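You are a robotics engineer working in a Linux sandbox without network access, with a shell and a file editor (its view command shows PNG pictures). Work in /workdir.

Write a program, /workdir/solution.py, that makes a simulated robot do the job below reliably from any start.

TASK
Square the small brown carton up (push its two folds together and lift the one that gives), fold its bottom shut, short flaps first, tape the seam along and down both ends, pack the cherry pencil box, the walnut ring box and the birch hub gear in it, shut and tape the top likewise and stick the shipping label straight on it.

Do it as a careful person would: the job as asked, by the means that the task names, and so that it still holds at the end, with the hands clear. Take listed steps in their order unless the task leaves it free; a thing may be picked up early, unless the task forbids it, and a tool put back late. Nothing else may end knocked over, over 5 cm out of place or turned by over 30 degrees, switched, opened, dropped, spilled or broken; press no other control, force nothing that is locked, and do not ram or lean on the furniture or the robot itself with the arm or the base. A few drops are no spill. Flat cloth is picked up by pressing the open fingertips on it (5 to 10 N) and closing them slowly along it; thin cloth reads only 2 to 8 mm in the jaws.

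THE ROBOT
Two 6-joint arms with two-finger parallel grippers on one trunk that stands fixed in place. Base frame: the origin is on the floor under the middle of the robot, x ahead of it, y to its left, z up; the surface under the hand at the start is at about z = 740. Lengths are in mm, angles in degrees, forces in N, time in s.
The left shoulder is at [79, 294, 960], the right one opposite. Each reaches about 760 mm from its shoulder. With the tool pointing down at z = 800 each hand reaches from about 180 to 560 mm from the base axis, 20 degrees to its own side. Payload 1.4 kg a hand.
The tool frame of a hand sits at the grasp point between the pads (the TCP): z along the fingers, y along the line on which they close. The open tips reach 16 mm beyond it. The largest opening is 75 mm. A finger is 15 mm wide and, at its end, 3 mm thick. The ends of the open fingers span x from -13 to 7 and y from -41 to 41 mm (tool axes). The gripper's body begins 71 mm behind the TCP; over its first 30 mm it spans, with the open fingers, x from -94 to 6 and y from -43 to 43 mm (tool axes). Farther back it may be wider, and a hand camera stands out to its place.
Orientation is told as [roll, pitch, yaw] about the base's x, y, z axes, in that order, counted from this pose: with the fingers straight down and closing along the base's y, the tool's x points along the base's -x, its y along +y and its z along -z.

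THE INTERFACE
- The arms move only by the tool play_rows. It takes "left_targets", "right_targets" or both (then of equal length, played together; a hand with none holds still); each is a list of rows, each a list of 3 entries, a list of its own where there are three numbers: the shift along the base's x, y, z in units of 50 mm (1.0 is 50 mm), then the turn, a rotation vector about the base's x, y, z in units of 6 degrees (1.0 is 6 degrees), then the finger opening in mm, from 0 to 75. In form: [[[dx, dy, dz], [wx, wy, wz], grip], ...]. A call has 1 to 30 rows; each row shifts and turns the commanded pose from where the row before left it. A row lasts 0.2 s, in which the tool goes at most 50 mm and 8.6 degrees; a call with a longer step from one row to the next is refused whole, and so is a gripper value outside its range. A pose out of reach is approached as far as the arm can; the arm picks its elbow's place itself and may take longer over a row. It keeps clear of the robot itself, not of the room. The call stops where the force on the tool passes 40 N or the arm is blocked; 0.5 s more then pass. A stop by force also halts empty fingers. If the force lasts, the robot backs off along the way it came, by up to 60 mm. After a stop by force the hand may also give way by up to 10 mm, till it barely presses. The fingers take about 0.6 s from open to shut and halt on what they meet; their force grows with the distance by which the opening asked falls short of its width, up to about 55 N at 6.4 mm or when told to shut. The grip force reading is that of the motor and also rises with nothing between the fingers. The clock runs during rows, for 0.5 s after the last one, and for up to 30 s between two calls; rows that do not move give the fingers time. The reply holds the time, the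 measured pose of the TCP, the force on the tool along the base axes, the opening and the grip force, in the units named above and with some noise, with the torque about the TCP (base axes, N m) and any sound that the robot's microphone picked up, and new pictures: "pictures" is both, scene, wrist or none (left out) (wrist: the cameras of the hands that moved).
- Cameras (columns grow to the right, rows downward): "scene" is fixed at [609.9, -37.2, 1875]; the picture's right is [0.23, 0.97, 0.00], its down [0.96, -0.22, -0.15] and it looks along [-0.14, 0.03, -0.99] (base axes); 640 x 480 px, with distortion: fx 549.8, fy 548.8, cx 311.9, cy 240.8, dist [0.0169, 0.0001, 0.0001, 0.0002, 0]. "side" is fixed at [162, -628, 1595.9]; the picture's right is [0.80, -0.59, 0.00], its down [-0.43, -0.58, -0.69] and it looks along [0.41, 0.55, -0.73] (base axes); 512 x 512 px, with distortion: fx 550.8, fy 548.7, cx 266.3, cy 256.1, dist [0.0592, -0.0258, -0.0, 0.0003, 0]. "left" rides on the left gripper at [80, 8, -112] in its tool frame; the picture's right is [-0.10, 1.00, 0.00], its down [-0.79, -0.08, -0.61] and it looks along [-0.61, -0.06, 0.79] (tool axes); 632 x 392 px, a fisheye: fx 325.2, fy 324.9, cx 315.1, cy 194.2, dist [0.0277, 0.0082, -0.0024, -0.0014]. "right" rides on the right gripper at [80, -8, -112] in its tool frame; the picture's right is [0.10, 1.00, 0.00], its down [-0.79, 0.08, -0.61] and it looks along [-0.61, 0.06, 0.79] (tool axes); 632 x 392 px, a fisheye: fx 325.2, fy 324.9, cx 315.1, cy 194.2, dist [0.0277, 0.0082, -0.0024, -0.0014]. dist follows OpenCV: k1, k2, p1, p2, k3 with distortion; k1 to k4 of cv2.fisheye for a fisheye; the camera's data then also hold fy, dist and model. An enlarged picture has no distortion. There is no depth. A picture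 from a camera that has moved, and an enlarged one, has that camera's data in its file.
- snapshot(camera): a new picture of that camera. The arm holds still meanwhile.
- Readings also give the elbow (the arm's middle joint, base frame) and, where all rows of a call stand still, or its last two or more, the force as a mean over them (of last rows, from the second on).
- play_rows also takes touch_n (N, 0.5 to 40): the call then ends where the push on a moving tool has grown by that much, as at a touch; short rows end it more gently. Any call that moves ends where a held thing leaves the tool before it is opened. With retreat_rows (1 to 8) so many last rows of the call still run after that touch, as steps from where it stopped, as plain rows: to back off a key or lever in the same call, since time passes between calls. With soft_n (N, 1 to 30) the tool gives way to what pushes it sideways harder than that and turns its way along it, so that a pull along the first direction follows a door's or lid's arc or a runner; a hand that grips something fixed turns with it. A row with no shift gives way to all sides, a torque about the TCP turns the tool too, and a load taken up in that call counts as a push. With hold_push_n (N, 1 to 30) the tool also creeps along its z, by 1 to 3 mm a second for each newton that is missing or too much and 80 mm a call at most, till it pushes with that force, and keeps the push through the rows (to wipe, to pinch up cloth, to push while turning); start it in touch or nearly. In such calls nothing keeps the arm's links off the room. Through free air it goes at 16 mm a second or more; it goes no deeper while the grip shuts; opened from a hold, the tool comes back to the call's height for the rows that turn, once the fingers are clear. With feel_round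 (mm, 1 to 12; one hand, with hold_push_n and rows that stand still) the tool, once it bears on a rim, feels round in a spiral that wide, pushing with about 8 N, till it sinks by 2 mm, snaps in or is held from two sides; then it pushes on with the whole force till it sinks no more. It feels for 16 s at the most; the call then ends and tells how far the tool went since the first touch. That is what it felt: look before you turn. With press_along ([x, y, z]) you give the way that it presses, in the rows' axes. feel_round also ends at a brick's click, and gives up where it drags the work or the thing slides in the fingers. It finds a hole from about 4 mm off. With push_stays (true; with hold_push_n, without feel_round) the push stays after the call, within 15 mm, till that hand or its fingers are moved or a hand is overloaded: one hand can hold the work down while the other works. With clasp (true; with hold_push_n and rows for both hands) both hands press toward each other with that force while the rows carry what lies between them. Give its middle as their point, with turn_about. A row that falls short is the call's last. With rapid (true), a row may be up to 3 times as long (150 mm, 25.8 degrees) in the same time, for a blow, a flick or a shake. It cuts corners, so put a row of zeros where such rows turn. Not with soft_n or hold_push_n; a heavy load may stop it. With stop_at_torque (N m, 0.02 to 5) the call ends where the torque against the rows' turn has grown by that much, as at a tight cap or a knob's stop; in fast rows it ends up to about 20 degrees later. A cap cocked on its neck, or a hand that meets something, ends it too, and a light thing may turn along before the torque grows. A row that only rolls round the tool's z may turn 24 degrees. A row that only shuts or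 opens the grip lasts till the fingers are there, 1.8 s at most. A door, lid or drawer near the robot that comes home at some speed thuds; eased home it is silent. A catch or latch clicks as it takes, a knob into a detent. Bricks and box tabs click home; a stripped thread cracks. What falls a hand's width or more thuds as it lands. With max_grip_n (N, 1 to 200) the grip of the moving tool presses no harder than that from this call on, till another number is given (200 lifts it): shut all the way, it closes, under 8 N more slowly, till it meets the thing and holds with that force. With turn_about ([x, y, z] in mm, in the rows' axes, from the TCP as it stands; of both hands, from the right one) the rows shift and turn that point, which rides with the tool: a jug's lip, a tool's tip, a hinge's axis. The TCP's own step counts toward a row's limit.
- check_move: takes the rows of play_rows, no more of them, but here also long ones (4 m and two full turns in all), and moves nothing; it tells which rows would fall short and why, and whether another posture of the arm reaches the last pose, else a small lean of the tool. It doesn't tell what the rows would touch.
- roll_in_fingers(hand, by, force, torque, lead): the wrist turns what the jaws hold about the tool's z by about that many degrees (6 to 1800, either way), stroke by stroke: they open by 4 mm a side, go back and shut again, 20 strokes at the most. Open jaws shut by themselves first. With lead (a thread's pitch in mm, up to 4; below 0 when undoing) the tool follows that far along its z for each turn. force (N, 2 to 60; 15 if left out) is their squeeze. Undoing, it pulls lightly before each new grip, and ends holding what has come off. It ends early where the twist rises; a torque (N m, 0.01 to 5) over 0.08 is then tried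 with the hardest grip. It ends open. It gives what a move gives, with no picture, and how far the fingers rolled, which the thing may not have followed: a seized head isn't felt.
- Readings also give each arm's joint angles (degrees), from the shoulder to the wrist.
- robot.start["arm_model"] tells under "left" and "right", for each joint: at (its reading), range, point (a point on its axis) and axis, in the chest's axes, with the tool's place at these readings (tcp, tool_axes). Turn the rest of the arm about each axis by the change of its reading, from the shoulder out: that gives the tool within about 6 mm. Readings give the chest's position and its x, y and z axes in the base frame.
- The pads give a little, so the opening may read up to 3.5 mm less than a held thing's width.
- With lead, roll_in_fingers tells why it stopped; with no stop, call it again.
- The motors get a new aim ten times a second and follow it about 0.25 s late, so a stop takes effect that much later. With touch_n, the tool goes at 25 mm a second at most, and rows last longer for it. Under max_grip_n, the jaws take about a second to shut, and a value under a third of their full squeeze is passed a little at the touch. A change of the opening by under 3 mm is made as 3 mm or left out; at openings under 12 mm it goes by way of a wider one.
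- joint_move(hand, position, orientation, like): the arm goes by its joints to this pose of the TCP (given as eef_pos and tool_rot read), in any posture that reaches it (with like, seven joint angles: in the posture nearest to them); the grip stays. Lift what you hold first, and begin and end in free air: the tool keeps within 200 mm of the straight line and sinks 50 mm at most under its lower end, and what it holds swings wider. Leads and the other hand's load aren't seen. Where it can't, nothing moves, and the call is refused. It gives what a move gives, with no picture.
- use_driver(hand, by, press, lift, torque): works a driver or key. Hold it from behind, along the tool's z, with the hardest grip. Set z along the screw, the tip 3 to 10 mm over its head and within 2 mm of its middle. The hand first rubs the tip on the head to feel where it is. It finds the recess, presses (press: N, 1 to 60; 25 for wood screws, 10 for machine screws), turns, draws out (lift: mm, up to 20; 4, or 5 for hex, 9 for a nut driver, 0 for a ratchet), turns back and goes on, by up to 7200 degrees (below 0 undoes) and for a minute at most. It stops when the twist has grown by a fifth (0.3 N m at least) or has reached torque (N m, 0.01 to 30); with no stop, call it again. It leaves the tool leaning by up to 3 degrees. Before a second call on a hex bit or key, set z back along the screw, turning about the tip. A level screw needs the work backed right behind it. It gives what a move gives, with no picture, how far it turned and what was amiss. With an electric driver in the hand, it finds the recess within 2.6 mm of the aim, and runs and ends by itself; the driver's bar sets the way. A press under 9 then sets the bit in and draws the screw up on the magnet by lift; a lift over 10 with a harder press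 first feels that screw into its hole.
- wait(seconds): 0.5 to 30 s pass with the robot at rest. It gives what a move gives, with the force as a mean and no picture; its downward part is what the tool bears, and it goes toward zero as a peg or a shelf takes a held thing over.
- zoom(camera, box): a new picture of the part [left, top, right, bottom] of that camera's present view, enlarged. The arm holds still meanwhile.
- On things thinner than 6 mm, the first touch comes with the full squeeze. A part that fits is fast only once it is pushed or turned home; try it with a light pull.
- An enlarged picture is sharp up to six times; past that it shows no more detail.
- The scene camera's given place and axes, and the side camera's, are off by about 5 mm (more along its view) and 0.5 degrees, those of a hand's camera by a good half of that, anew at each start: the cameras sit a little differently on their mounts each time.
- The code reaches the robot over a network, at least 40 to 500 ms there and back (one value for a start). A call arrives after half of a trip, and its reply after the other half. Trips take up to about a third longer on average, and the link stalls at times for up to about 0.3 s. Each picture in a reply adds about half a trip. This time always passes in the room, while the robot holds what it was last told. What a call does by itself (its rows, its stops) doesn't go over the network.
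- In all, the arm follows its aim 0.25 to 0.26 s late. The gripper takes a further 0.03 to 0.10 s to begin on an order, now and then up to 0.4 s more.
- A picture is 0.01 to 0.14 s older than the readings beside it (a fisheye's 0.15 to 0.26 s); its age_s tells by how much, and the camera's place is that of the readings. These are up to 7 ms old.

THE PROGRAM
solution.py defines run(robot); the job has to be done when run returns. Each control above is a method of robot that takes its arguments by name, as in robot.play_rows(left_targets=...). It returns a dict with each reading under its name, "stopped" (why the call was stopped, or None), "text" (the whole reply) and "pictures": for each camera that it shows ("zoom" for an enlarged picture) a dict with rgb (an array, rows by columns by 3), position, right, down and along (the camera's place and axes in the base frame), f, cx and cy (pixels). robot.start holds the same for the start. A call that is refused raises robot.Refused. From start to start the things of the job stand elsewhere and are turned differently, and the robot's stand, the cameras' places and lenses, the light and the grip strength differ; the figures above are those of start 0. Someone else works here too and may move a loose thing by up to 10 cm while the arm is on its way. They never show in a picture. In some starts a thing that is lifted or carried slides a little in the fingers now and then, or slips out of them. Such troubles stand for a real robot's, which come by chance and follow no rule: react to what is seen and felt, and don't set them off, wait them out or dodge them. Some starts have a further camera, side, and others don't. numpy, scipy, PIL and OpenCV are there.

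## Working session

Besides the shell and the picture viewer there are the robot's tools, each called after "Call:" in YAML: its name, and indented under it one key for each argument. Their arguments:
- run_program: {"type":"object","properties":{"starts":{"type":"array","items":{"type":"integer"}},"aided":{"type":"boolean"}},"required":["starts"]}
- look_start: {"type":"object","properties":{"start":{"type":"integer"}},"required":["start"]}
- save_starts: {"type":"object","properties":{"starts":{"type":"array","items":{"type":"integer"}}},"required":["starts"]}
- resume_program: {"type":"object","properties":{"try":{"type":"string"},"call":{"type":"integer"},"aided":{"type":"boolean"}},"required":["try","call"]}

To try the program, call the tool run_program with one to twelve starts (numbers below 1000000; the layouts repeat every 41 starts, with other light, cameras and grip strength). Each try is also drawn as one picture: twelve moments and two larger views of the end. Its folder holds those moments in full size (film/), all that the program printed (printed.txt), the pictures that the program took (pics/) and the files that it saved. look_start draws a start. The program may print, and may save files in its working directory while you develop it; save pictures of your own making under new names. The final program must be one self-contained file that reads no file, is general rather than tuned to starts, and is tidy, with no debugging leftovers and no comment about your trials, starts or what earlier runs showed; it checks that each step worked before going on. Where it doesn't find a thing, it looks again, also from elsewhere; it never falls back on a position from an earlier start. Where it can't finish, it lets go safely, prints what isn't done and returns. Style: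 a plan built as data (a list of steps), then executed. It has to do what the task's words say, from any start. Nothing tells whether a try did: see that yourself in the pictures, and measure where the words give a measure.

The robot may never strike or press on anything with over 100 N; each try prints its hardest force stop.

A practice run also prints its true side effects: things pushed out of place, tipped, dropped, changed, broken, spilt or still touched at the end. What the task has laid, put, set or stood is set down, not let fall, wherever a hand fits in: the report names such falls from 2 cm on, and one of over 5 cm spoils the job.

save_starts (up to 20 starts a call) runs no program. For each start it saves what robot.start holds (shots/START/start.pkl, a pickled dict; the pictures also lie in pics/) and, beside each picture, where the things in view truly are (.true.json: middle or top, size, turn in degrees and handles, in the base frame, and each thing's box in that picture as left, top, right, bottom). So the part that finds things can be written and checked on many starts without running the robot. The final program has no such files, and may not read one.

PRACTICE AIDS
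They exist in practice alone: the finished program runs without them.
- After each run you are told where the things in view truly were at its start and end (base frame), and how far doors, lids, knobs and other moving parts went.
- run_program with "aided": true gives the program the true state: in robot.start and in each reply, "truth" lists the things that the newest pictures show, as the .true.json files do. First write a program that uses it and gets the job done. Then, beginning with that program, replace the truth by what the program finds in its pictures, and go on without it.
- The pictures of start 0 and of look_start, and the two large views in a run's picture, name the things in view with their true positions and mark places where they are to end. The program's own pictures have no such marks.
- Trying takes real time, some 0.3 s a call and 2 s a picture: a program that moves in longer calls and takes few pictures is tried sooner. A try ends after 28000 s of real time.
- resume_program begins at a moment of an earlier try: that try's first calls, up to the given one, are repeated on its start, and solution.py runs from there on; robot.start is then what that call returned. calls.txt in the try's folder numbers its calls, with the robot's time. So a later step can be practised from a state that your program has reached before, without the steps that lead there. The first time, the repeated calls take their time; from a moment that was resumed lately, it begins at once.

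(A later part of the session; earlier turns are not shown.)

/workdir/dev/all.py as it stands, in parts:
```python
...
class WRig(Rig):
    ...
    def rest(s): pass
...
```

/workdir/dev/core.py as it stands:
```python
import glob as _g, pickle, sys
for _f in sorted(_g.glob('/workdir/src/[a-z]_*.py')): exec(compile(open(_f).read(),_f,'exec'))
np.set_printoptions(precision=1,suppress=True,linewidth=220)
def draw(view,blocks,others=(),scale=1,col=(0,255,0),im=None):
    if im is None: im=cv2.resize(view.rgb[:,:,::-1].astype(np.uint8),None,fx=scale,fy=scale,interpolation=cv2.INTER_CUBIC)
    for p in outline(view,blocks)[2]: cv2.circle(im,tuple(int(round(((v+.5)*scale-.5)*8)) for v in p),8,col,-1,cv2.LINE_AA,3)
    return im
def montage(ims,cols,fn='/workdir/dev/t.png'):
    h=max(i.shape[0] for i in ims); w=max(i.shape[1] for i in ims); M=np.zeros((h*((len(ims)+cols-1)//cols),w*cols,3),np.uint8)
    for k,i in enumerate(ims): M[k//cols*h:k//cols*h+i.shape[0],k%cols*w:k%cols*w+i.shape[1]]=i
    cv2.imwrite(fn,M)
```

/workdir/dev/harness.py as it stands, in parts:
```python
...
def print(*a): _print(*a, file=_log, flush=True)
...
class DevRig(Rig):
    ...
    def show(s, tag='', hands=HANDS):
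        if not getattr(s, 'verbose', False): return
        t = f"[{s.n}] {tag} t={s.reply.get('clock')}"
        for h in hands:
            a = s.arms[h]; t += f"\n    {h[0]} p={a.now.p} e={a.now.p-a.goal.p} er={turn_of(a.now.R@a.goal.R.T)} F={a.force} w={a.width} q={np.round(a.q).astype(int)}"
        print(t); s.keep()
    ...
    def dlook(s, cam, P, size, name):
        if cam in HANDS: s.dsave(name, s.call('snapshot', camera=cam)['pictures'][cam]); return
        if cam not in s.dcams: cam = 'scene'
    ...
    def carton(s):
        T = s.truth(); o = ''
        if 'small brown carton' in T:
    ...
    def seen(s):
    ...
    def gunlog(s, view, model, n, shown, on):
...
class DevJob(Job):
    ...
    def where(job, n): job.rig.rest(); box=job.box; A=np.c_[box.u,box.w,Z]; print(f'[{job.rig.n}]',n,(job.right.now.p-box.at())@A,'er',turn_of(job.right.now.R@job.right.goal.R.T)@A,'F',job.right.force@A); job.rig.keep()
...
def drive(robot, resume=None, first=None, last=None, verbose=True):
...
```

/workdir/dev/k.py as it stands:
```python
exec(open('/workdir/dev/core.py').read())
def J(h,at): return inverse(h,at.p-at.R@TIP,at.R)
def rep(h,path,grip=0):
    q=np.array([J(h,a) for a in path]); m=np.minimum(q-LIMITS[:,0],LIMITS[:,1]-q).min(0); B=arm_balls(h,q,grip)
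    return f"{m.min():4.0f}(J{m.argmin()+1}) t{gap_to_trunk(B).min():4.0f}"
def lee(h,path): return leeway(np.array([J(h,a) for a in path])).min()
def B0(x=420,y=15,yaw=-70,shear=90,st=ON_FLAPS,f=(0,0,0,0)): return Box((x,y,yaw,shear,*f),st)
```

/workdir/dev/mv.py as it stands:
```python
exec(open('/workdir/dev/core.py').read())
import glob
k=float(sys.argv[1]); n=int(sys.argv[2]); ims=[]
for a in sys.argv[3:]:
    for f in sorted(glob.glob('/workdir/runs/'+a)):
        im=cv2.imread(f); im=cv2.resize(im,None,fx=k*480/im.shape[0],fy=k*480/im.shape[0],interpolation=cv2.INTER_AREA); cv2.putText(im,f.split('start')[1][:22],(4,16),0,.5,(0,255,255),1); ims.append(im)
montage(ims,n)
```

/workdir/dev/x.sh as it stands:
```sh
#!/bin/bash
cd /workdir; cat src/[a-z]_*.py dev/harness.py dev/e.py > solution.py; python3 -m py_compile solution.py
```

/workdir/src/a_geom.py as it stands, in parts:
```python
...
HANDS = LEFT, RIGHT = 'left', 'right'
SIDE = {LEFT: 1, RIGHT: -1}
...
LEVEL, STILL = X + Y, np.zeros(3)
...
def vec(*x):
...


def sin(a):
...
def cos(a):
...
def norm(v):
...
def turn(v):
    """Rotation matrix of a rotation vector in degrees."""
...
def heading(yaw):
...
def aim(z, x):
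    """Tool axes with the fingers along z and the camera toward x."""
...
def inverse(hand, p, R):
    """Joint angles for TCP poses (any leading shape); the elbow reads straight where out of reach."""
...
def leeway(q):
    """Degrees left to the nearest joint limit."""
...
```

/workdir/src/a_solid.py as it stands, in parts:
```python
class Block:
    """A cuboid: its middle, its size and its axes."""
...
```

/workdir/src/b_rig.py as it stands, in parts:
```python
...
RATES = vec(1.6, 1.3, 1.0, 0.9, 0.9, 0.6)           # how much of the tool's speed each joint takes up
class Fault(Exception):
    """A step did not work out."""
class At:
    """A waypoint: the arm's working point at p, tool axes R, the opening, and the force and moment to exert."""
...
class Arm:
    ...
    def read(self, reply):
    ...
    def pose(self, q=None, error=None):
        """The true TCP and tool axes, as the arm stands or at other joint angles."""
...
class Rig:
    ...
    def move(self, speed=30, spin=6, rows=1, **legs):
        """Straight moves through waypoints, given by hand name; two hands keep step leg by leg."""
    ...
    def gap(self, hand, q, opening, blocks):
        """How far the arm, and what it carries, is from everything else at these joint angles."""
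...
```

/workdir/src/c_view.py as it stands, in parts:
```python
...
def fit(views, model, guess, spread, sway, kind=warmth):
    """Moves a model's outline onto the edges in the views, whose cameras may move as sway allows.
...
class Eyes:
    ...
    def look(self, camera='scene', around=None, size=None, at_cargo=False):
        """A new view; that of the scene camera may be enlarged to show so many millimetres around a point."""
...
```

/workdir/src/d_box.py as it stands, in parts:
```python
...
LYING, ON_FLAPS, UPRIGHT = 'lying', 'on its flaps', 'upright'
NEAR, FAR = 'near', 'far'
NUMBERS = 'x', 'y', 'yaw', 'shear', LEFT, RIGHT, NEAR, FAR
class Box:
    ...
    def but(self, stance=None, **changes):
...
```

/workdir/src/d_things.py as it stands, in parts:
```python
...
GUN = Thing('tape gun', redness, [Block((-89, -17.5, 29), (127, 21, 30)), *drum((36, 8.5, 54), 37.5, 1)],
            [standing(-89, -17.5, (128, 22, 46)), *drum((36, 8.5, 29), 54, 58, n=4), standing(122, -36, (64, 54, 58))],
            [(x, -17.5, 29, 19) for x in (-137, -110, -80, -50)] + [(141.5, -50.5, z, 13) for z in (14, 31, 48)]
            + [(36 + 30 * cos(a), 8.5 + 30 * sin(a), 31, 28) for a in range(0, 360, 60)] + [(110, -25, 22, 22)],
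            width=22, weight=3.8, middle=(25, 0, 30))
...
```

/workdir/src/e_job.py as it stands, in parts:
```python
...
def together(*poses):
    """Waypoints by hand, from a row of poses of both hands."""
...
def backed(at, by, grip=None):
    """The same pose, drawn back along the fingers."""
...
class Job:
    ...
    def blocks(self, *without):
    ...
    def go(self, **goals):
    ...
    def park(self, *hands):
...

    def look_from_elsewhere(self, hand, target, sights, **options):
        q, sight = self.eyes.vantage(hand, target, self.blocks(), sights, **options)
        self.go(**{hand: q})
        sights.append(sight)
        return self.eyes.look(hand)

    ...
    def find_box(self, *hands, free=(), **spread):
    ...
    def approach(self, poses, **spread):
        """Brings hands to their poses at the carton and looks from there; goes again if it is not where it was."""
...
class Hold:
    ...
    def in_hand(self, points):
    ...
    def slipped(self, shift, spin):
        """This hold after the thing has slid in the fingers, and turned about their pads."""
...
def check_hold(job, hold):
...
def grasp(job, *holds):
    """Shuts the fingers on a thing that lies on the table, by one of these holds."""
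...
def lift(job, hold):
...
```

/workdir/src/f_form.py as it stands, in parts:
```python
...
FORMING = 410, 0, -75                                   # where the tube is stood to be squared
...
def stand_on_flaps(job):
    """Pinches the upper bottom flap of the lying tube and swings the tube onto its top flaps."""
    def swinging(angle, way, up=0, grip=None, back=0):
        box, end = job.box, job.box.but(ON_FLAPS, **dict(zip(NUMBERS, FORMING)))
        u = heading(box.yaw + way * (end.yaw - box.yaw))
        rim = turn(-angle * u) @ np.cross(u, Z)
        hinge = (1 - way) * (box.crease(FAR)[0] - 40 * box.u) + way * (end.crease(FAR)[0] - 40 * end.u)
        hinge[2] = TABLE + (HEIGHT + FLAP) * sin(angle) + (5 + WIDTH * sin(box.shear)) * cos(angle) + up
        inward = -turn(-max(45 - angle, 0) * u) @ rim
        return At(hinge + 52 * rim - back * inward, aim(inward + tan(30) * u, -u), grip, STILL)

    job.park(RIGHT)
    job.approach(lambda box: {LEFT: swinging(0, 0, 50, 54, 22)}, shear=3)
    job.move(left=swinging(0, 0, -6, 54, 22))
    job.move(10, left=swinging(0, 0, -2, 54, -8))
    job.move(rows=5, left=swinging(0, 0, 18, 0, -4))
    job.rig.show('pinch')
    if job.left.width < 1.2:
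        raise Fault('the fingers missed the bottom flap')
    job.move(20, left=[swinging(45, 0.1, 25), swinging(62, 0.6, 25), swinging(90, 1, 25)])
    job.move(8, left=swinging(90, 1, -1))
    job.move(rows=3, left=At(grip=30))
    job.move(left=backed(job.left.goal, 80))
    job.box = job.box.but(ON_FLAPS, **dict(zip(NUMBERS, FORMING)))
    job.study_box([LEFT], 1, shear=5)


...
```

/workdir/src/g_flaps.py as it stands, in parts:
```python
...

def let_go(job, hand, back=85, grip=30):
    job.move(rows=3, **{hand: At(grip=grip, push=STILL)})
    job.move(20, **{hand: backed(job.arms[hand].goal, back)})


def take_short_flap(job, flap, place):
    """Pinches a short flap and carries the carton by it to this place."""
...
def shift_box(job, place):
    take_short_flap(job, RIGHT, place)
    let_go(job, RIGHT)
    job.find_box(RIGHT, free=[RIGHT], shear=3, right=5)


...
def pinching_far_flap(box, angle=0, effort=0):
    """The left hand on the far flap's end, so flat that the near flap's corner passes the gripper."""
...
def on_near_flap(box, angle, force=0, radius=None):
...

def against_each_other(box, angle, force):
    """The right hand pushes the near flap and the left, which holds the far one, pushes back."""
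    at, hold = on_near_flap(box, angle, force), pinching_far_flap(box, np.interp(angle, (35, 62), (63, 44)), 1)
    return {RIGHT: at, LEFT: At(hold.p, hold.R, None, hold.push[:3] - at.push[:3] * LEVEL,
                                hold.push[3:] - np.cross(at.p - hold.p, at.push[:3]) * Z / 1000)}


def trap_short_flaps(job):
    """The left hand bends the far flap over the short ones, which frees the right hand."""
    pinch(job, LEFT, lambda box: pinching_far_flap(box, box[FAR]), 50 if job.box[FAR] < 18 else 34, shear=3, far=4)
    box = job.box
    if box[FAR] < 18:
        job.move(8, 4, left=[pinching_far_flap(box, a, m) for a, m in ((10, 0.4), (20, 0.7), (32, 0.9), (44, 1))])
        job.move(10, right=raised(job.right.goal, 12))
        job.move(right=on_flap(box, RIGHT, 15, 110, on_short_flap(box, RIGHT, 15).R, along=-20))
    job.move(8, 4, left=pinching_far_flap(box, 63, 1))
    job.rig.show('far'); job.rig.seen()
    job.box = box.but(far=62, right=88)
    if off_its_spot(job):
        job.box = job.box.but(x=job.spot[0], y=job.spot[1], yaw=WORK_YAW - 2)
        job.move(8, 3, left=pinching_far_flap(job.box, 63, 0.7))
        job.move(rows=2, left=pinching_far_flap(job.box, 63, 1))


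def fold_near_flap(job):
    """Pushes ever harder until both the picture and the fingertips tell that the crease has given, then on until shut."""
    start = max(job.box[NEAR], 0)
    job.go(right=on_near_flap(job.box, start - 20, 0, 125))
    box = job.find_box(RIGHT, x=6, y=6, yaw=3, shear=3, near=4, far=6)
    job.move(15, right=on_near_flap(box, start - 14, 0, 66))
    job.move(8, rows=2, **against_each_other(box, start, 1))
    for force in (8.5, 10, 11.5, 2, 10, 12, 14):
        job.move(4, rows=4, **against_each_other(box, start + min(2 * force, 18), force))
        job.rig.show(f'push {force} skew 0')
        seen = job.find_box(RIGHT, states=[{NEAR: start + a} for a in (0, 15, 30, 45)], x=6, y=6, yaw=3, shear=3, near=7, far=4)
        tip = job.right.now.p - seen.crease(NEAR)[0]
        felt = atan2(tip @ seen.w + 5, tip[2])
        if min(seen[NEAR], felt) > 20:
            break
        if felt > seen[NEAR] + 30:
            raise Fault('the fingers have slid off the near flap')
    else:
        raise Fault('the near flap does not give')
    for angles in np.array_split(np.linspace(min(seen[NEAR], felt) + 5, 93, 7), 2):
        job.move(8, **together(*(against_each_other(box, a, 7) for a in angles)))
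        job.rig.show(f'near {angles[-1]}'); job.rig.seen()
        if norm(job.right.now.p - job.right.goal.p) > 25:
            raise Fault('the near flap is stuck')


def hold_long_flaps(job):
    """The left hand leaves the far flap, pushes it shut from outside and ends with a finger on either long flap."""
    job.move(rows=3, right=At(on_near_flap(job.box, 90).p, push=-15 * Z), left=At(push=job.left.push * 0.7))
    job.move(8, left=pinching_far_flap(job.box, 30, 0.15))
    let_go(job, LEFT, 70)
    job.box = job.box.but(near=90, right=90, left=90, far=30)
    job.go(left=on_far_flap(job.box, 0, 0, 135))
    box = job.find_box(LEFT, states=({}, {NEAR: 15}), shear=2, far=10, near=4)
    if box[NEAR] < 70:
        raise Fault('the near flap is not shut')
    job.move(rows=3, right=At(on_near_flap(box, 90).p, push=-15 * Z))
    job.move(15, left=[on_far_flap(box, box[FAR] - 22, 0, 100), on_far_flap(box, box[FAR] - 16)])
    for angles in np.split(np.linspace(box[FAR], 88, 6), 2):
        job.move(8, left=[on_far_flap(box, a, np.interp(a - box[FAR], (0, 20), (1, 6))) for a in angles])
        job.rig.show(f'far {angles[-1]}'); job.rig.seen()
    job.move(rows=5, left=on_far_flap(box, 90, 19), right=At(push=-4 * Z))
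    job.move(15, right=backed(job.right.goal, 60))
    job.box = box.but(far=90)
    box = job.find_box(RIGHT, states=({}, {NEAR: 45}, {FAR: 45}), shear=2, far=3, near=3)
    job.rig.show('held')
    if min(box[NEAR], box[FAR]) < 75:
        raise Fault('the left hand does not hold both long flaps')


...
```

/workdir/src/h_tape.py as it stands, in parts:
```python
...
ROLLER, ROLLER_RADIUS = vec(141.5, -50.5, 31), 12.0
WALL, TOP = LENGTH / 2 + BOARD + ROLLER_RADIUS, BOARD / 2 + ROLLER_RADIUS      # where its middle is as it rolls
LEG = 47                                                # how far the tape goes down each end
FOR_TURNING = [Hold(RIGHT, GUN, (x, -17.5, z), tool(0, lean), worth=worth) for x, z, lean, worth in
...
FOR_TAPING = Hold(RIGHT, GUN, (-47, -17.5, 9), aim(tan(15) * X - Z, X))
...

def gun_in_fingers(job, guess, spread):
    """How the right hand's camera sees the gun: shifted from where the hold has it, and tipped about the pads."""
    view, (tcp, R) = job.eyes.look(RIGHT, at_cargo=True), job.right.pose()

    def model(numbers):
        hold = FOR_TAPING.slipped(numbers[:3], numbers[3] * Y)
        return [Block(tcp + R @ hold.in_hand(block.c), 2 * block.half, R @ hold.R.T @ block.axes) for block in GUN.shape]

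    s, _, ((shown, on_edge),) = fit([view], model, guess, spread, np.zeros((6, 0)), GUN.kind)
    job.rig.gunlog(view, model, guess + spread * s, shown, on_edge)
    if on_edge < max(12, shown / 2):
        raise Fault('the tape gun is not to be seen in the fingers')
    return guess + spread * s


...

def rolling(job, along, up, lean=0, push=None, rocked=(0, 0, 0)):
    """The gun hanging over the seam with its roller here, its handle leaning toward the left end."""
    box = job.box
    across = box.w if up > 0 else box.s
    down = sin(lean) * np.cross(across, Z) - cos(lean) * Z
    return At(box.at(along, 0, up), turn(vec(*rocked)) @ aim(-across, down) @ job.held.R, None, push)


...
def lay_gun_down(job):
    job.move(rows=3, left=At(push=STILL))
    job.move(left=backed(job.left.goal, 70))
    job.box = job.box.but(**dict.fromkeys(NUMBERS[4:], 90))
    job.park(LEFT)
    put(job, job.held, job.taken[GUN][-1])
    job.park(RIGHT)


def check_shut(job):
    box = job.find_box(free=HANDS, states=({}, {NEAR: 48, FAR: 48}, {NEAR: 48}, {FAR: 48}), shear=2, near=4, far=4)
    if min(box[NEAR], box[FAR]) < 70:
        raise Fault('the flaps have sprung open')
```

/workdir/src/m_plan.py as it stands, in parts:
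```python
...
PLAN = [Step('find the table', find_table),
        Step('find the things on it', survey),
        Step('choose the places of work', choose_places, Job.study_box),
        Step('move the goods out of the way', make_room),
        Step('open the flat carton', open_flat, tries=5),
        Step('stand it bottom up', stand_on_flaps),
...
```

```bash
cd /workdir; python3 - <<'E'
import re
p='src/h_tape.py'; s=open(p).read()
old=s[s.index("def gun_in_fingers"):s.index("def rolling")]
new='''def slipped_gun(slip):
    """The hold for taping once the gun has shifted and tipped in the fingers; as it tips it also slides out a little."""
    return FOR_TAPING.slipped(slip[:3] + 0.57 * slip[3] * X, slip[3] * Y)


def gun_in_fingers(job, guess, spread):
    """How far the right hand's camera sees the gun to be from where the hold has it."""
    view, (tcp, R) = job.eyes.look(RIGHT, at_cargo=True), job.right.pose()

    def model(slip):
        hold = slipped_gun(slip)
        return [Block(tcp + R @ hold.in_hand(block.c), 2 * block.half, R @ hold.R.T @ block.axes) for block in GUN.shape]

    s, _, ((shown, on_edge),) = fit([view], model, guess, spread, np.zeros((6, 0)), GUN.kind)
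    job.rig.gunlog(view, model, guess + spread * s, shown, on_edge)
    if on_edge < max(12, 0.4 * shown):
        raise Fault('the tape gun is not to be seen in the fingers')
    return guess + spread * s


def take_gun(job):
    """Hangs the gun beside the carton. The roller must lie flat to lay the tape, so any slip on the way is measured."""
    job.park(RIGHT)
    grasp(job, FOR_TAPING)
    before = gun_in_fingers(job, np.zeros(4), vec(4, 3, 3, 0.3))
    job.right.point = lift(job, FOR_TAPING).in_hand(ROLLER)
    job.go(right=rolling(job, WALL + 35, 45, 0, STILL))
    check_hold(job, FOR_TAPING)
    slip = gun_in_fingers(job, before, vec(1, 0.5, 0.3, 5)) - before
    job.held = slipped_gun(slip + (0, 0, 0, DROOP))
    job.right.point = job.held.in_hand(ROLLER)
    if abs(slip[3]) > 15 or norm(slip[:3]) > 15:
        raise Fault('the tape gun has slipped in the fingers')


'''
s=s.replace(old,new).replace("LEG = 47 ","DROOP = 1.1                                             # degrees by which the hanging gun tips more than is seen\nLEG = 47 ")
open(p,'w').write(s)
E
ls runs/100_start45/pics | tail -32 | tr '\n' ' '; ls runs/100_start45/film
```

```text
783_right.json 783_right.png 794_scene.json 794_scene.png 795_right.json 795_right.png 798_zoom.json 798_zoom.png 801_zoom.json 801_zoom.png 802_right.json 802_right.png 809_scene.json 809_scene.png 810_zoom.json 810_zoom.png 813_scene.json 813_scene.png 814_zoom.json 814_zoom.png 820_zoom.json 820_zoom.png 825_scene.json 825_scene.png 830_scene.json 830_scene.png 835_scene.json 835_scene.png 840_zoom.json 840_zoom.png 841_zoom.json 841_zoom.png 00_0s.png
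01_111s.png
02_384s.png
03_549s.png
04_726s.png
05_845s.png
06_922s.png
07_981s.png
08_1103s.png
09_1222s.png
10_1344s.png
11_1358s.png
```

```bash
cd /workdir; ls runs/100_start45/pics | grep -E "left.png" | tail -8 | tr '\n' ' '; python3 dev/mv.py 0.9 3 '100_start45/pics/841_zoom.png' '100_start45/film/11*.png' '100_start45/v679*.png' '100_start45/v356*.png' '100_start57/v680*.png' '100_start57/film/11*.png'
```

```text
514_left.png 522_left.png 550_left.png 556_left.png 566_left.png 611_left.png 622_left.png 653_left.png 
```

View /workdir/dev/t.png

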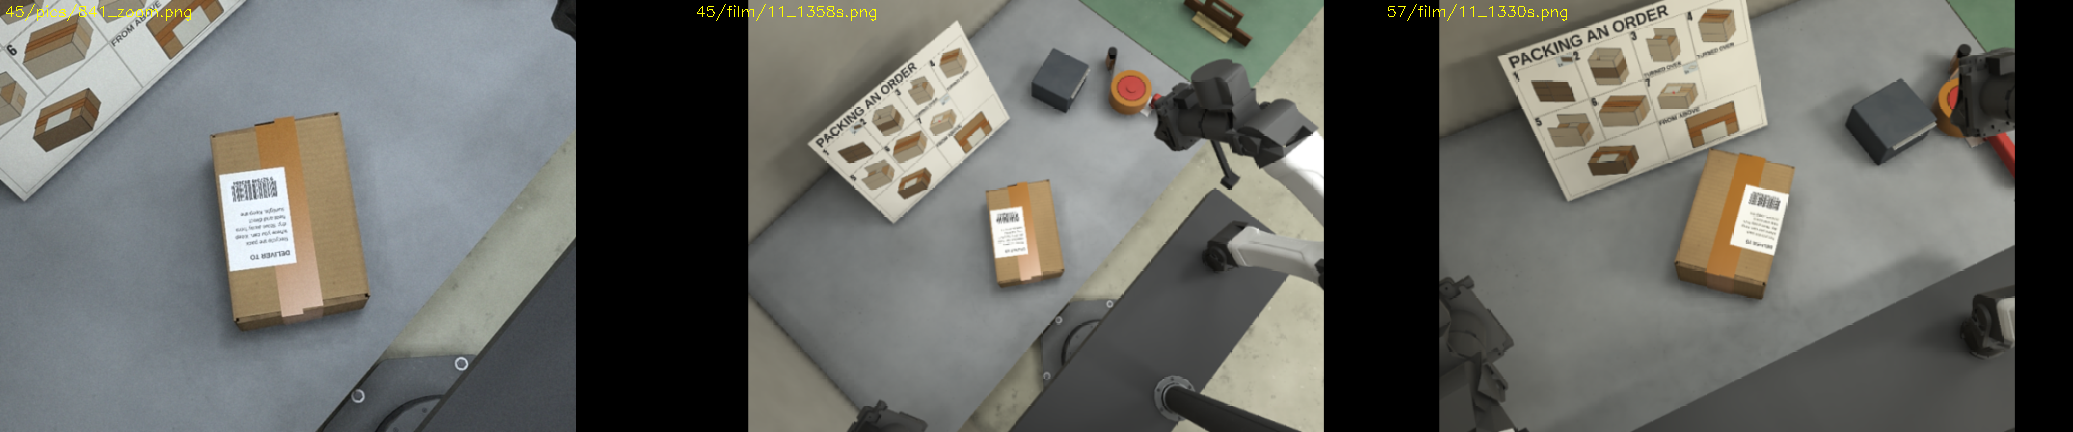

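```bash
cd /workdir; cp -r src src_bak11; python3 - <<'E'
def sub(p,*pairs):
    s=open(p).read()
    for a,b in pairs:
        assert s.count(a)==1,(p,a,s.count(a))
        s=s.replace(a,b)
    open(p,'w').write(s)
sub('src/g_flaps.py',
('''def against_each_other(box, angle, force):
    """The right hand pushes the near flap and the left, which holds the far one, pushes back."""
    at, hold = on_near_flap(box, angle, force), pinching_far_flap(box, np.interp(angle, (35, 62), (63, 44)), 1)
''','''def far_angle(box):
    """The far flap has to press the short ones well down until the near flap is over them, and then to make way for it."""
    return 63 if box[NEAR] < 15 else 44


def against_each_other(box, angle, force):
    """The right hand pushes the near flap and the left, which holds the far one, pushes back."""
    at, hold = on_near_flap(box, angle, force), pinching_far_flap(box, far_angle(box), 1)
'''),
('''    box = job.box
    if box[FAR] < 18:
''','''    box, angle = job.box, far_angle(job.box)
    if box[FAR] < 18:
'''),
('''left=pinching_far_flap(box, 63, 1))
    job.rig.show('far'); job.rig.seen()
    job.box = box.but(far=62, right=88)''','''left=pinching_far_flap(box, angle, 1))
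    job.rig.show('far'); job.rig.seen()
    job.box = box.but(far=angle, right=88)'''),
("pinching_far_flap(job.box, 63, 0.7)","pinching_far_flap(job.box, angle, 0.7)"),
("pinching_far_flap(job.box, 63, 1)","pinching_far_flap(job.box, angle, 1)"),
('''    for angles in np.array_split(np.linspace(min(seen[NEAR], felt) + 5, 93, 7), 2):
        job.move(8, **together(*(against_each_other(box, a, 7) for a in angles)))
''','''    bent = box.but(near=max(start, 27))
    job.move(8, 4, rows=2, **together(*(against_each_other(state, bent[NEAR], 5.5) for state in (box, bent))))
    job.rig.show('near 27'); job.rig.seen()
    for angles in np.array_split(np.linspace(bent[NEAR] + 6, 93, 7), 2):
        job.move(8, **together(*(against_each_other(bent, a, 7) for a in angles)))
'''),
('''def let_go(job, hand, back=85, grip=30):
    job.move(rows=3, **{hand: At(grip=grip, push=STILL)})
    job.move(20, **{hand: backed(job.arms[hand].goal, back)})


''',''))
sub('src/f_form.py',
('''    job.park(RIGHT)
    job.approach(lambda box: {LEFT: swinging(0, 0, 50, 54, 22)}, shear=3)''','''    if job.box.stance == ON_FLAPS:
        return
    job.park(RIGHT)
    job.approach(lambda box: {LEFT: swinging(0, 0, 50, 54, 22)}, shear=3)'''),
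('''    job.move(rows=3, left=At(grip=30))
    job.move(left=backed(job.left.goal, 80))
    job.box = job.box.but(ON_FLAPS, **dict(zip(NUMBERS, FORMING)))
''','''    job.box = job.box.but(ON_FLAPS, **dict(zip(NUMBERS, FORMING)))
    job.let_go(LEFT)
'''))
sub('src/e_job.py',
('''    def look_from_elsewhere(''','''    def draw_back(self, hand, by):
        """Back along the fingers, so far or as far as the arm reaches."""
        arm = self.arms[hand]
        ways = [backed(arm.goal, back) for back in np.linspace(by, by / 2, 6)]
        self.move(20, **{hand: max(ways, key=lambda at: min(arm.leeway(at), 2))})

    def let_go(self, hand, back=85):
        self.move(rows=3, **{hand: At(grip=30, push=STILL)})
        self.draw_back(hand, back)

    def look_from_elsewhere('''))
s=open('src/g_flaps.py').read().replace('let_go(job, RIGHT)','job.let_go(RIGHT)').replace('let_go(job, LEFT, 70)','job.let_go(LEFT, 70)').replace("job.move(15, right=backed(job.right.goal, 60))","job.draw_back(RIGHT, 60)")
open('src/g_flaps.py','w').write(s)
sub('src/h_tape.py',
("    job.move(left=backed(job.left.goal, 70))\n","    job.draw_back(LEFT, 70)\n"),
('''    box = job.find_box(free=HANDS, states=({}, {NEAR: 48, FAR: 48}, {NEAR: 48}, {FAR: 48}), shear=2, near=4, far=4)
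    if min(box[NEAR], box[FAR]) < 70:
        raise Fault('the flaps have sprung open')''','''    """Flaps that have sprung half open hardly change the outline from above, so a hand looks from low down."""
    hand = HANDS[job.attempt % 2]
    job.look_from_elsewhere(hand, job.box.at(), [], height=(20, 40))
    box = job.find_box(hand, free=[hand], states=[{NEAR: a, FAR: a} for a in (90, 48)], shear=2, near=2, far=2)
    job.park(hand)
    if max(box[NEAR], box[FAR]) < 70:
        raise Fault('the flaps have sprung open')
    job.box = box.but(**dict.fromkeys(NUMBERS[4:], 90))'''))
E
grep -n "let_go(\|backed(job\." src/*.py; grep -n "^HANDS" src/*.py; cat src/j_pack.py src/k_label.py
```

```text
src/e_job.py:78:    def let_go(self, hand, back=85):
src/f_form.py:131:    job.let_go(LEFT)
src/g_flaps.py:43:    job.let_go(RIGHT)
src/g_flaps.py:58:    job.let_go(RIGHT)
src/g_flaps.py:182:    job.let_go(LEFT, 70)
src/k_label.py:113:    job.move(10, right=path[7], left=raised(backed(job.left.goal, 45), 15))
src/a_geom.py:14:HANDS = LEFT, RIGHT = 'left', 'right'

# ----------------------------------------------------------------------------- packing

def across(hand, thing, lean, x=0, tilt=0):
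    """A hold across a thing, the fingers leaning along it, and tilted if need be."""
    return Hold(hand, thing, (x + 7 * sin(lean), 0, GRIP_HEIGHT[thing] + 7 * abs(sin(lean)) + 24 * abs(sin(tilt))),
                turn(tilt * X) @ aim(tan(lean) * X - Z, -X), worth=25 - 1.2 * abs(tilt))


def all_holds(hand, thing):
    holds = [across(hand, thing, lean, x, tilt) for lean in (0, 20, 35, 48, -15) for x in (0, -40, 40) if abs(x) < thing.span / 3
             for tilt in ((0,) if thing is GEAR else (0, -19, 19))]
    by_hub = [Hold(hand, GEAR, (4, 0, 20), turn(a * Z) @ tool(0, lean), 25, 3) for a in (0, 15) for lean in (-15, 46, 49, 52)]
    return holds + by_hub * (thing is GEAR)


GRIP_HEIGHT = {PENCIL_BOX: 13, RING_BOX: 17, GEAR: 1}
PACKING = {GEAR: (across(LEFT, GEAR, 35), (77, 28), 14),                # the hold, the fingertips' place in the carton, their tilt
           RING_BOX: (across(LEFT, RING_BOX, 16, 20), (39, 30), 16),
           PENCIL_BOX: (across(LEFT, PENCIL_BOX, 35, 42), (72, -28), -12)}
FLOOR = TABLE + 2.5 * BOARD


def in_the_way(job):
    """Where the carton and the hands at it will sweep over the table, as long as it is still to be formed."""
    if job.box.stance == UPRIGHT:
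        return []
    return [*(lying(*place, (390, 270, 60)) for place in np.linspace(job.box.numbers[:3], job.opening_place, 6)[1:]),
            lying(*job.opening_place, (530, 140, 60)), lying(*job.spot, WORK_YAW, (300, 230, 60)),
            lying(*FORMING[:2], FORMING[2] + 10, (430, 250, 60)), lying(*TURNING, (330, 220, 60))]


def lies_ready(job, thing, place):
    """Whether the thing is out of the carton's way there, and the left hand can take it for packing."""
    box = job.box if job.box.stance == UPRIGHT else Box((*(TURNING + 15 * Y), 90, 0, 0, 0, 0), UPRIGHT)
    blocks = job.things(thing) + job.walls() + box.plates()
    return all(block.gap(thing.cover(place)) > 8 for block in in_the_way(job)) and any(
        PACKING[thing][0].ease(job, place + (0, 0, a), blocks) > 3 for a in range(0, 360, thing.period))


def lay_ready(job, thing):
    """Moves a thing, if need be from one hand to the other, to where it lies ready."""
    holds = {hand: all_holds(hand, thing) for hand in HANDS}
    for _ in range(3):
        blocks, start = job.blocks(thing), job.places[thing]
        if lies_ready(job, thing, start):
            return
        hand = LEFT if easiest(job, holds[LEFT]) else RIGHT
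        job.park(OTHER[hand])
        hold = pick(job, *holds[hand])
        places = [vec(x, y, a) for x in range(240, 660, 20) for y in range(-100, 480, 20) for a in range(-90, 91, 30)]
        for place in sorted(places, key=lambda p: norm((p - (420, 330, 0)) * (1, 1, 0.3))):
            balls = thing.cover(place)
            if (job.margin(balls[:, :3]).min() > 55 and hold.ease(job, place, blocks) > 0 and min(block.gap(balls) for block in blocks) > 35
                    and (hand == RIGHT or lies_ready(job, thing, place))):
                break
        else:
            place = start
        put(job, hold, place)
    raise Fault(f'there is no good place for the {thing.name}')


def make_room(job):
    for thing in sorted(ITEMS, key=lambda item: -job.places[item][1]):
        lay_ready(job, thing)
    job.park(*HANDS)


def inside(box, thing, up):
    """The thing held so high over its place in the carton; the hand leans so that it and its camera pass between the flaps."""
    hold, place, tilt = PACKING[thing]
    height = FLOOR + hold.tip[2] * cos(tilt) + thing.width / 2 * abs(sin(tilt)) + up
    return At(box.at(*place) * LEVEL + height * Z, turn(tilt * box.u) @ hold.at((0, 0, box.yaw)).R, None, STILL)


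def bring_to_packing(job):
    poses = [inside(job.box, thing, up) for thing in PACKING for up in (0, 195)]
    if (np.abs(job.box.numbers[:3] - TURNING) > (25, 25, 8)).any() and job.ease(LEFT, poses, 75, job.things()) < 0:
        shift_box(job, TURNING)
        job.park(RIGHT)


def pack(job, thing):
    """Sets a thing down in the carton, on its bottom or on what lies there."""
    hold = PACKING[thing][0]
    lay_ready(job, thing)
    pick(job, hold)
    box = job.approach(lambda box: {LEFT: inside(box, thing, 195)}, shear=2)
    check_hold(job, hold)
    job.move(15, left=[inside(box, thing, 185), inside(box, thing, 150)])
    for up in (110, 55):
        job.rig.settle(LEFT)
        job.move(8, left=inside(box, thing, up)); job.rig.show(f'in {up}', [LEFT]); job.rig.seen()
    job.move(6, left=inside(box, thing, 1)); job.rig.show('down', [LEFT]); job.rig.seen(); job.rig.dlook('side', job.box.at(), 330, 'in')
    job.rig.rest()
    short = job.left.now.p[2] - job.left.goal.p[2]
    if short > 35:
        raise Fault(f'the {thing.name} does not go down into the carton')
    if short > 10:
        job.move(6, left=inside(box, thing, short - 3))
    release(job, hold, 10)
    job.packed.append(thing)
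    job.move(10, left=inside(box, thing, 185)); job.rig.seen()

# ----------------------------------------------------------------------------- the label

def on_label(middle, yaw, along, up, grip, pitch, swing, side):
    """The fingers on a label's end. It lies along the heading yaw, and slopes down from them by the pitch."""
    ahead, across = cos(pitch) * heading(yaw) - sin(pitch) * Z, heading(yaw + 90)
    return At(middle + along * heading(yaw) + up * Z,
              aim(cos(swing) * ahead + sin(swing) * across, side * (cos(swing) * across - sin(swing) * ahead)), grip, STILL)


def peeling(place, pitch, *hold):
    """The way to the label's free end on the feeder, up with that end as the shutting fingers bend it, and off."""
    def at(along, up, grip, steeper=0):
        return on_label(LABEL.model(place)[0].c, place[2], along, up, grip, pitch + steeper, *hold)

    bending = [at(-19 - 25 * cos(t * pitch), 25 * sin(t * pitch), grip) for t, grip in ((0, 34), (0.5, 24), (1, 14))]
    return [backed(at(-44, 25, 34, 7), 60), backed(bending[0], 35), *bending, at(-34, 30, 0, 7), at(-18, 65, 0, 17), at(-18, 130, 0, 17)]


def laying(box, across, turned, pitch, *hold):
    """The way down with the hanging label: its far end lands first and stays, the rest follows. Then the way out."""
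    def at(along, up, grip):
        return on_label(box.at(0, across, BOARD / 2), box.yaw + turned, along, up, grip, pitch, *hold)

    lands, ends = 100 * sin(pitch + 13), 25 * sin(pitch) - 4
    heights = 150, lands + 15, lands - 5, (lands + ends) / 2, ends + 10, ends
    return [at(57 - np.sqrt(100 ** 2 - min(up, lands) ** 2), up, 0) for up in heights] + [at(-88, ends + 4, 10), at(-95, 70, 10)]


def pinning(box, across, turned, up=0, push=STILL):
    """The left fingertips on the label's far half."""
    return At(box.at(0, across + 22, BOARD / 2 + 6 + up) + 22 * heading(box.yaw + turned), tool(-90, 54), 0, push)


def way_to_take(job, hold):
    """How easily the label is taken by this hold, and at which pitch."""
    return max((min(job.ease(RIGHT, peeling(job.places[LABEL], pitch, *hold), 30, job.blocks(LABEL)), 8) - 0.1 * abs(pitch - 26), pitch)
               for pitch in range(7, 43, 7))


def way_to_lay(job, hold):
    """How easily the label is laid by this hold, and on which flap, which way round and at which pitch."""
    def ease(across, turned, pitch):
        path, pin = laying(job.box, across, turned, pitch, *hold), pinning(job.box, across, turned)
        apart = gap_between(arm_balls(RIGHT, job.right.joints(path[5]), 10) * (1, 1, 1, 1.5), arm_balls(LEFT, job.left.joints(pin)))
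        return min(job.ease(RIGHT, path, 30, job.things() + job.walls()), apart / 2 - 19, 8) - 0.1 * abs(pitch - 26)

    return max((ease(*way), way) for way in itertools.product((-35, 35), (0, 180), (23, 30, 37, 44)))


def label_on_feeder(job):
    feeder = job.places[LABEL]
    seen = job.fit_thing([job.eyes.look(around=LABEL.model(feeder)[0].c, size=350)], LABEL, 0.7)
    found, job.places[LABEL] = job.places[LABEL], feeder
    return seen and norm(found - feeder) < 20


def carry_label(job):
    """Brings the label over the carton; returns on which flap, which way round and at which pitch to lay it."""
    swing, side = hold = job.label_hold
    way = way_to_lay(job, hold)[1]
    job.right.cargo = np.array([(*(TIP + out * vec(-side * sin(swing), 0, cos(swing))), 42) for out in (25, 65)])
    job.go(right=laying(job.box, *way, *hold)[0])
    return way


def take_label(job):
    """Pinches the label's free end and peels it off; it is too thin to feel, so the feeder must be seen empty."""
    if job.label_hold and job.right.width < 1.2 and not label_on_feeder(job):
        return
    job.find_box(free=HANDS, shear=2)
    ease, hold = max((min(way_to_take(job, hold)[0], way_to_lay(job, hold)[0]) - abs(hold[0]) / 30, hold)
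                     for hold in itertools.product(range(-50, 51, 10), (-1, 1)))
    if ease < -12:
        raise Fault('the label is out of reach')
    pitch = way_to_take(job, hold)[1]
    job.go(right=peeling(job.places[LABEL], pitch, *hold)[0])
    for k, speed in ((1, 15), (2, 6)):
        job.move(speed, right=peeling(job.find(LABEL, RIGHT), pitch, *hold)[k])
        job.rig.settle(RIGHT)
    path, job.label_hold = peeling(job.places[LABEL], pitch, *hold), hold
    job.move(3, rows=3, right=path[3:5])
    job.move(rows=5, right=At(grip=0)); job.rig.show('label pinched', [RIGHT])
    job.move(6, right=path[5:7])
    job.move(15, right=path[7])
    job.rig.show('label', [RIGHT]); job.rig.seen(); job.rig.dlook(RIGHT, 0, 0, 'label')
    carry_label(job)
    if label_on_feeder(job):
        raise Fault('the fingers missed the label')


def lay_label(job):
    """The glue clings to the lower finger, so the left hand pins the label down while the right draws away."""
    for _ in range(3):
        across, turned, pitch = carry_label(job)
        before = job.box
        box = job.find_box(RIGHT, shear=2)
        if norm(box.middle - before.middle) < 30:
            break
    path = laying(box, across, turned, pitch, *job.label_hold)
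    job.move(10, right=path[1])
    job.rig.settle(RIGHT)
    job.move(5, right=path[2:6])
    job.right.cargo, job.label = None, vec(*box.at(0, across)[:2], box.yaw)
    with contextlib.suppress(Fault):
        job.go(left=backed(pinning(box, across, turned, 15), 45))
        job.move(10, left=[pinning(box, across, turned, 15), pinning(box, across, turned, 3)])
        job.move(rows=4, left=pinning(box, across, turned, 0, -12 * Z))
    job.rig.show('pinned'); job.rig.seen(); job.rig.dlook('side', box.at(), 330, 'pinned')
    job.move(rows=4, right=raised(path[5], 3, 10))
    job.move(4, right=path[6]); job.rig.show('out'); job.rig.seen(); job.rig.dlook('side', box.at(), 330, 'out')
    job.move(rows=3, left=At(push=STILL))
    job.move(10, right=path[7], left=raised(backed(job.left.goal, 45), 15))
    job.park(*HANDS)
    find_label(job)


def label_on_top(job, place):
    return [lying(*place, (114, 76, 0.4), job.box.at(0, 0, BOARD / 2)[2])]


def find_label(job):
    model = partial(label_on_top, job)

    def fits(views):
        guesses = [search([view], model, [job.label + a * Z for a in range(-30, 31, 6)], grid(80, 5), paleness, 5)[1] for view in views]
        found = job.eyes.locate(views, model, guesses, (8, 8, 5), kind=paleness)
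        job.label = job.label if found is None else found
        return found is not None

    job.seek('label', fits, model(job.label)[0].c, 360, (), [RIGHT])


def press_label(job):
    """Presses the label on all along with two fingertips, and measures how straight it lies."""
    def dab(along, up, force=0):
        u = heading(wrap(job.label[2], 180))
        return At(label_on_top(job, job.label)[0].c + along * u + up * Z,
                  aim(tan(25) * np.cross(Z, u) - Z, -np.cross(Z, u)), 14, -force * Z)

    if job.attempt:
        find_label(job)
    job.go(right=dab(-38, 60))
    for along in (-38, 0, 38):
        job.move(15, right=dab(along, 20))
        job.move(5, right=dab(along, 2))
        job.move(rows=4, right=dab(along, 0, 8)); job.rig.show('dab', [RIGHT]); job.rig.seen()
        job.move(rows=3, right=dab(along, 20))
    job.move(right=dab(38, 70))
    job.park(RIGHT)
    find_label(job)
    askew = wrap(job.label[2] - job.find_box(free=HANDS, shear=2).yaw, 180)
    print(f'The label is {abs(askew):.1f} degrees off straight.')
```

```bash
cd /workdir; cat >> dev/harness.py <<'E'
def inspect(j):
    for hand in HANDS:
        try:
            box = j.box; target = box.at(-SIDE[hand] * 113, 0, -45); rnd, n = np.random.default_rng(0), 20000
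            rise, off = rnd.uniform(20, 60, (n, 1)), rnd.uniform(-50, 50, n)
            sight = cos(rise) * heading(box.yaw + 180 * (hand == RIGHT) + off) - sin(rise) * Z
            R = aim(sight, rnd.normal(size=(n, 3))) @ turn(24 * Y)
            q = inverse(hand, target - rnd.uniform(220, 330, (n, 1)) * sight - R @ vec(80, 8 * SIDE[hand], -112), R)
            cost = np.abs((q - j.arms[hand].q) * RATES).max(1) / 4 + rise[:, 0] + np.abs(off) / 2 + np.where(leeway(q) < 8, np.inf, 0)
            best = np.argsort(cost)[:min(600, np.isfinite(cost).sum())]; free = best[j.rig.gap(hand, q[best], 75, j.blocks()) > 40]
            j.go(**{hand: q[free[0]]}); j.rig.rest(); j.rig.dlook(hand, 0, 0, 'inspect' + hand); j.park(hand)
        except Exception as e: print('inspect', hand, repr(e))
E
cat > dev/e.py <<'E'
def exp(robot):
    j = drive(robot)
    if j.step == len(PLAN): inspect(j)
E
bash dev/x.sh; python3 dev/all.py | cut -c1-300 | sed 's/^\(..\)[^|]*|/\1 |/' | grep -v "| *$" | head -50
```

```text
 0 |   LBL (20, -1) 8,28 1,(-35, 0, 23)
 1 |   LBL (-40, 1) 7,35 7,(35, 180, 37)
 2 |   LBL (20, -1) 7,35 1,(-35, 0, 23)
 3 |   LBL (20, -1) 7,28 1,(-35, 0, 23)
 4 | make_room l:wall=6  LBL (-50, 1) 8,28 8,(35, 180, 30)
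 5 | make_room l:wall=8 | pack l:wall=8  LBL (-40, 1) 6,42 6,(35, 180, 44)
 6 |   LBL (-50, 1) 8,28 8,(35, 180, 30)
 7 | make_room ltrunk=7  LBL (20, -1) 7,35 1,(-35, 0, 23)
 8 |   LBL (-50, 1) 7,35 8,(35, 180, 30)
 9 |   LBL (20, -1) 8,28 1,(-35, 0, 23)
10 |   LBL (10, -1) 1,14 -3,(-35, 0, 23)
11 |   LBL (-40, 1) 6,14 6,(35, 180, 44)
12 | make_room l:wall=9 | turn_gun r:labe=3  LBL (-50, 1) 8,28 8,(35, 180, 30)
13 | make_room lJ4=-23 FAULT make_room: reach
14 | make_room l:ring=7  LBL (20, -1) 8,28 1,(-35, 0, 23)
15 | turn_gun r:labe=0  LBL (20, -1) 4,42 1,(-35, 0, 23)
16 |   LBL (-50, 1) -1,42 8,(35, 180, 30)
17 |   LBL (20, -1) 8,28 1,(-35, 0, 23)
18 |   LBL (20, -1) 5,21 1,(-35, 0, 23)
19 |   LBL (20, -1) 8,28 1,(-35, 0, 23)
20 | make_room l:penc=8  LBL (-40, 1) 6,42 6,(35, 180, 44)
21 | return_gun rtrunk=10  LBL (-50, 1) 8,28 8,(35, 180, 30)
22 |   LBL (20, -1) 8,28 1,(-35, 0, 23)
23 |   LBL (-40, 1) 1,28 7,(35, 180, 37)
24 | pack l:penc=8  LBL (20, -1) -2,21 1,(-35, 0, 23)
25 | make_room l:penc=5 | stand_on_flaps C:plac=9  LBL (20, -1) 6,42 1,(-35, 0, 23)
26 |   LBL (20, -1) 1,42 1,(-35, 0, 23)
27 | make_room l:ring=7 l:penc=8  LBL (20, -1) 8,28 1,(-35, 0, 23)
28 |   LBL (-50, 1) 7,35 8,(35, 180, 30)
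29 |   LBL (20, -1) 6,42 1,(35, 0, 23)
30 |   LBL (20, -1) 8,28 1,(-35, 0, 23)
31 |   LBL (-50, 1) 7,35 8,(35, 180, 30)
32 |   LBL (-40, 1) 8,28 6,(35, 180, 44)
33 | make_room l:wall=6 | turn_gun r:labe=1  LBL (-40, 1) 7,35 7,(35, 180, 37)
34 | return_gun rtrunk=9  LBL (20, -1) 8,28 1,(-35, 0, 23)
35 |   LBL (-40, 1) 8,21 6,(35, 180, 44)
36 |   LBL (-50, 1) 8,28 8,(35, 180, 30)
37 |   LBL (-50, 1) 8,28 8,(35, 180, 30)
38 |   LBL (-40, 1) 8,28 6,(35, 180, 44)
39 |   LBL (20, -1) 8,21 1,(-35, 0, 23)
```

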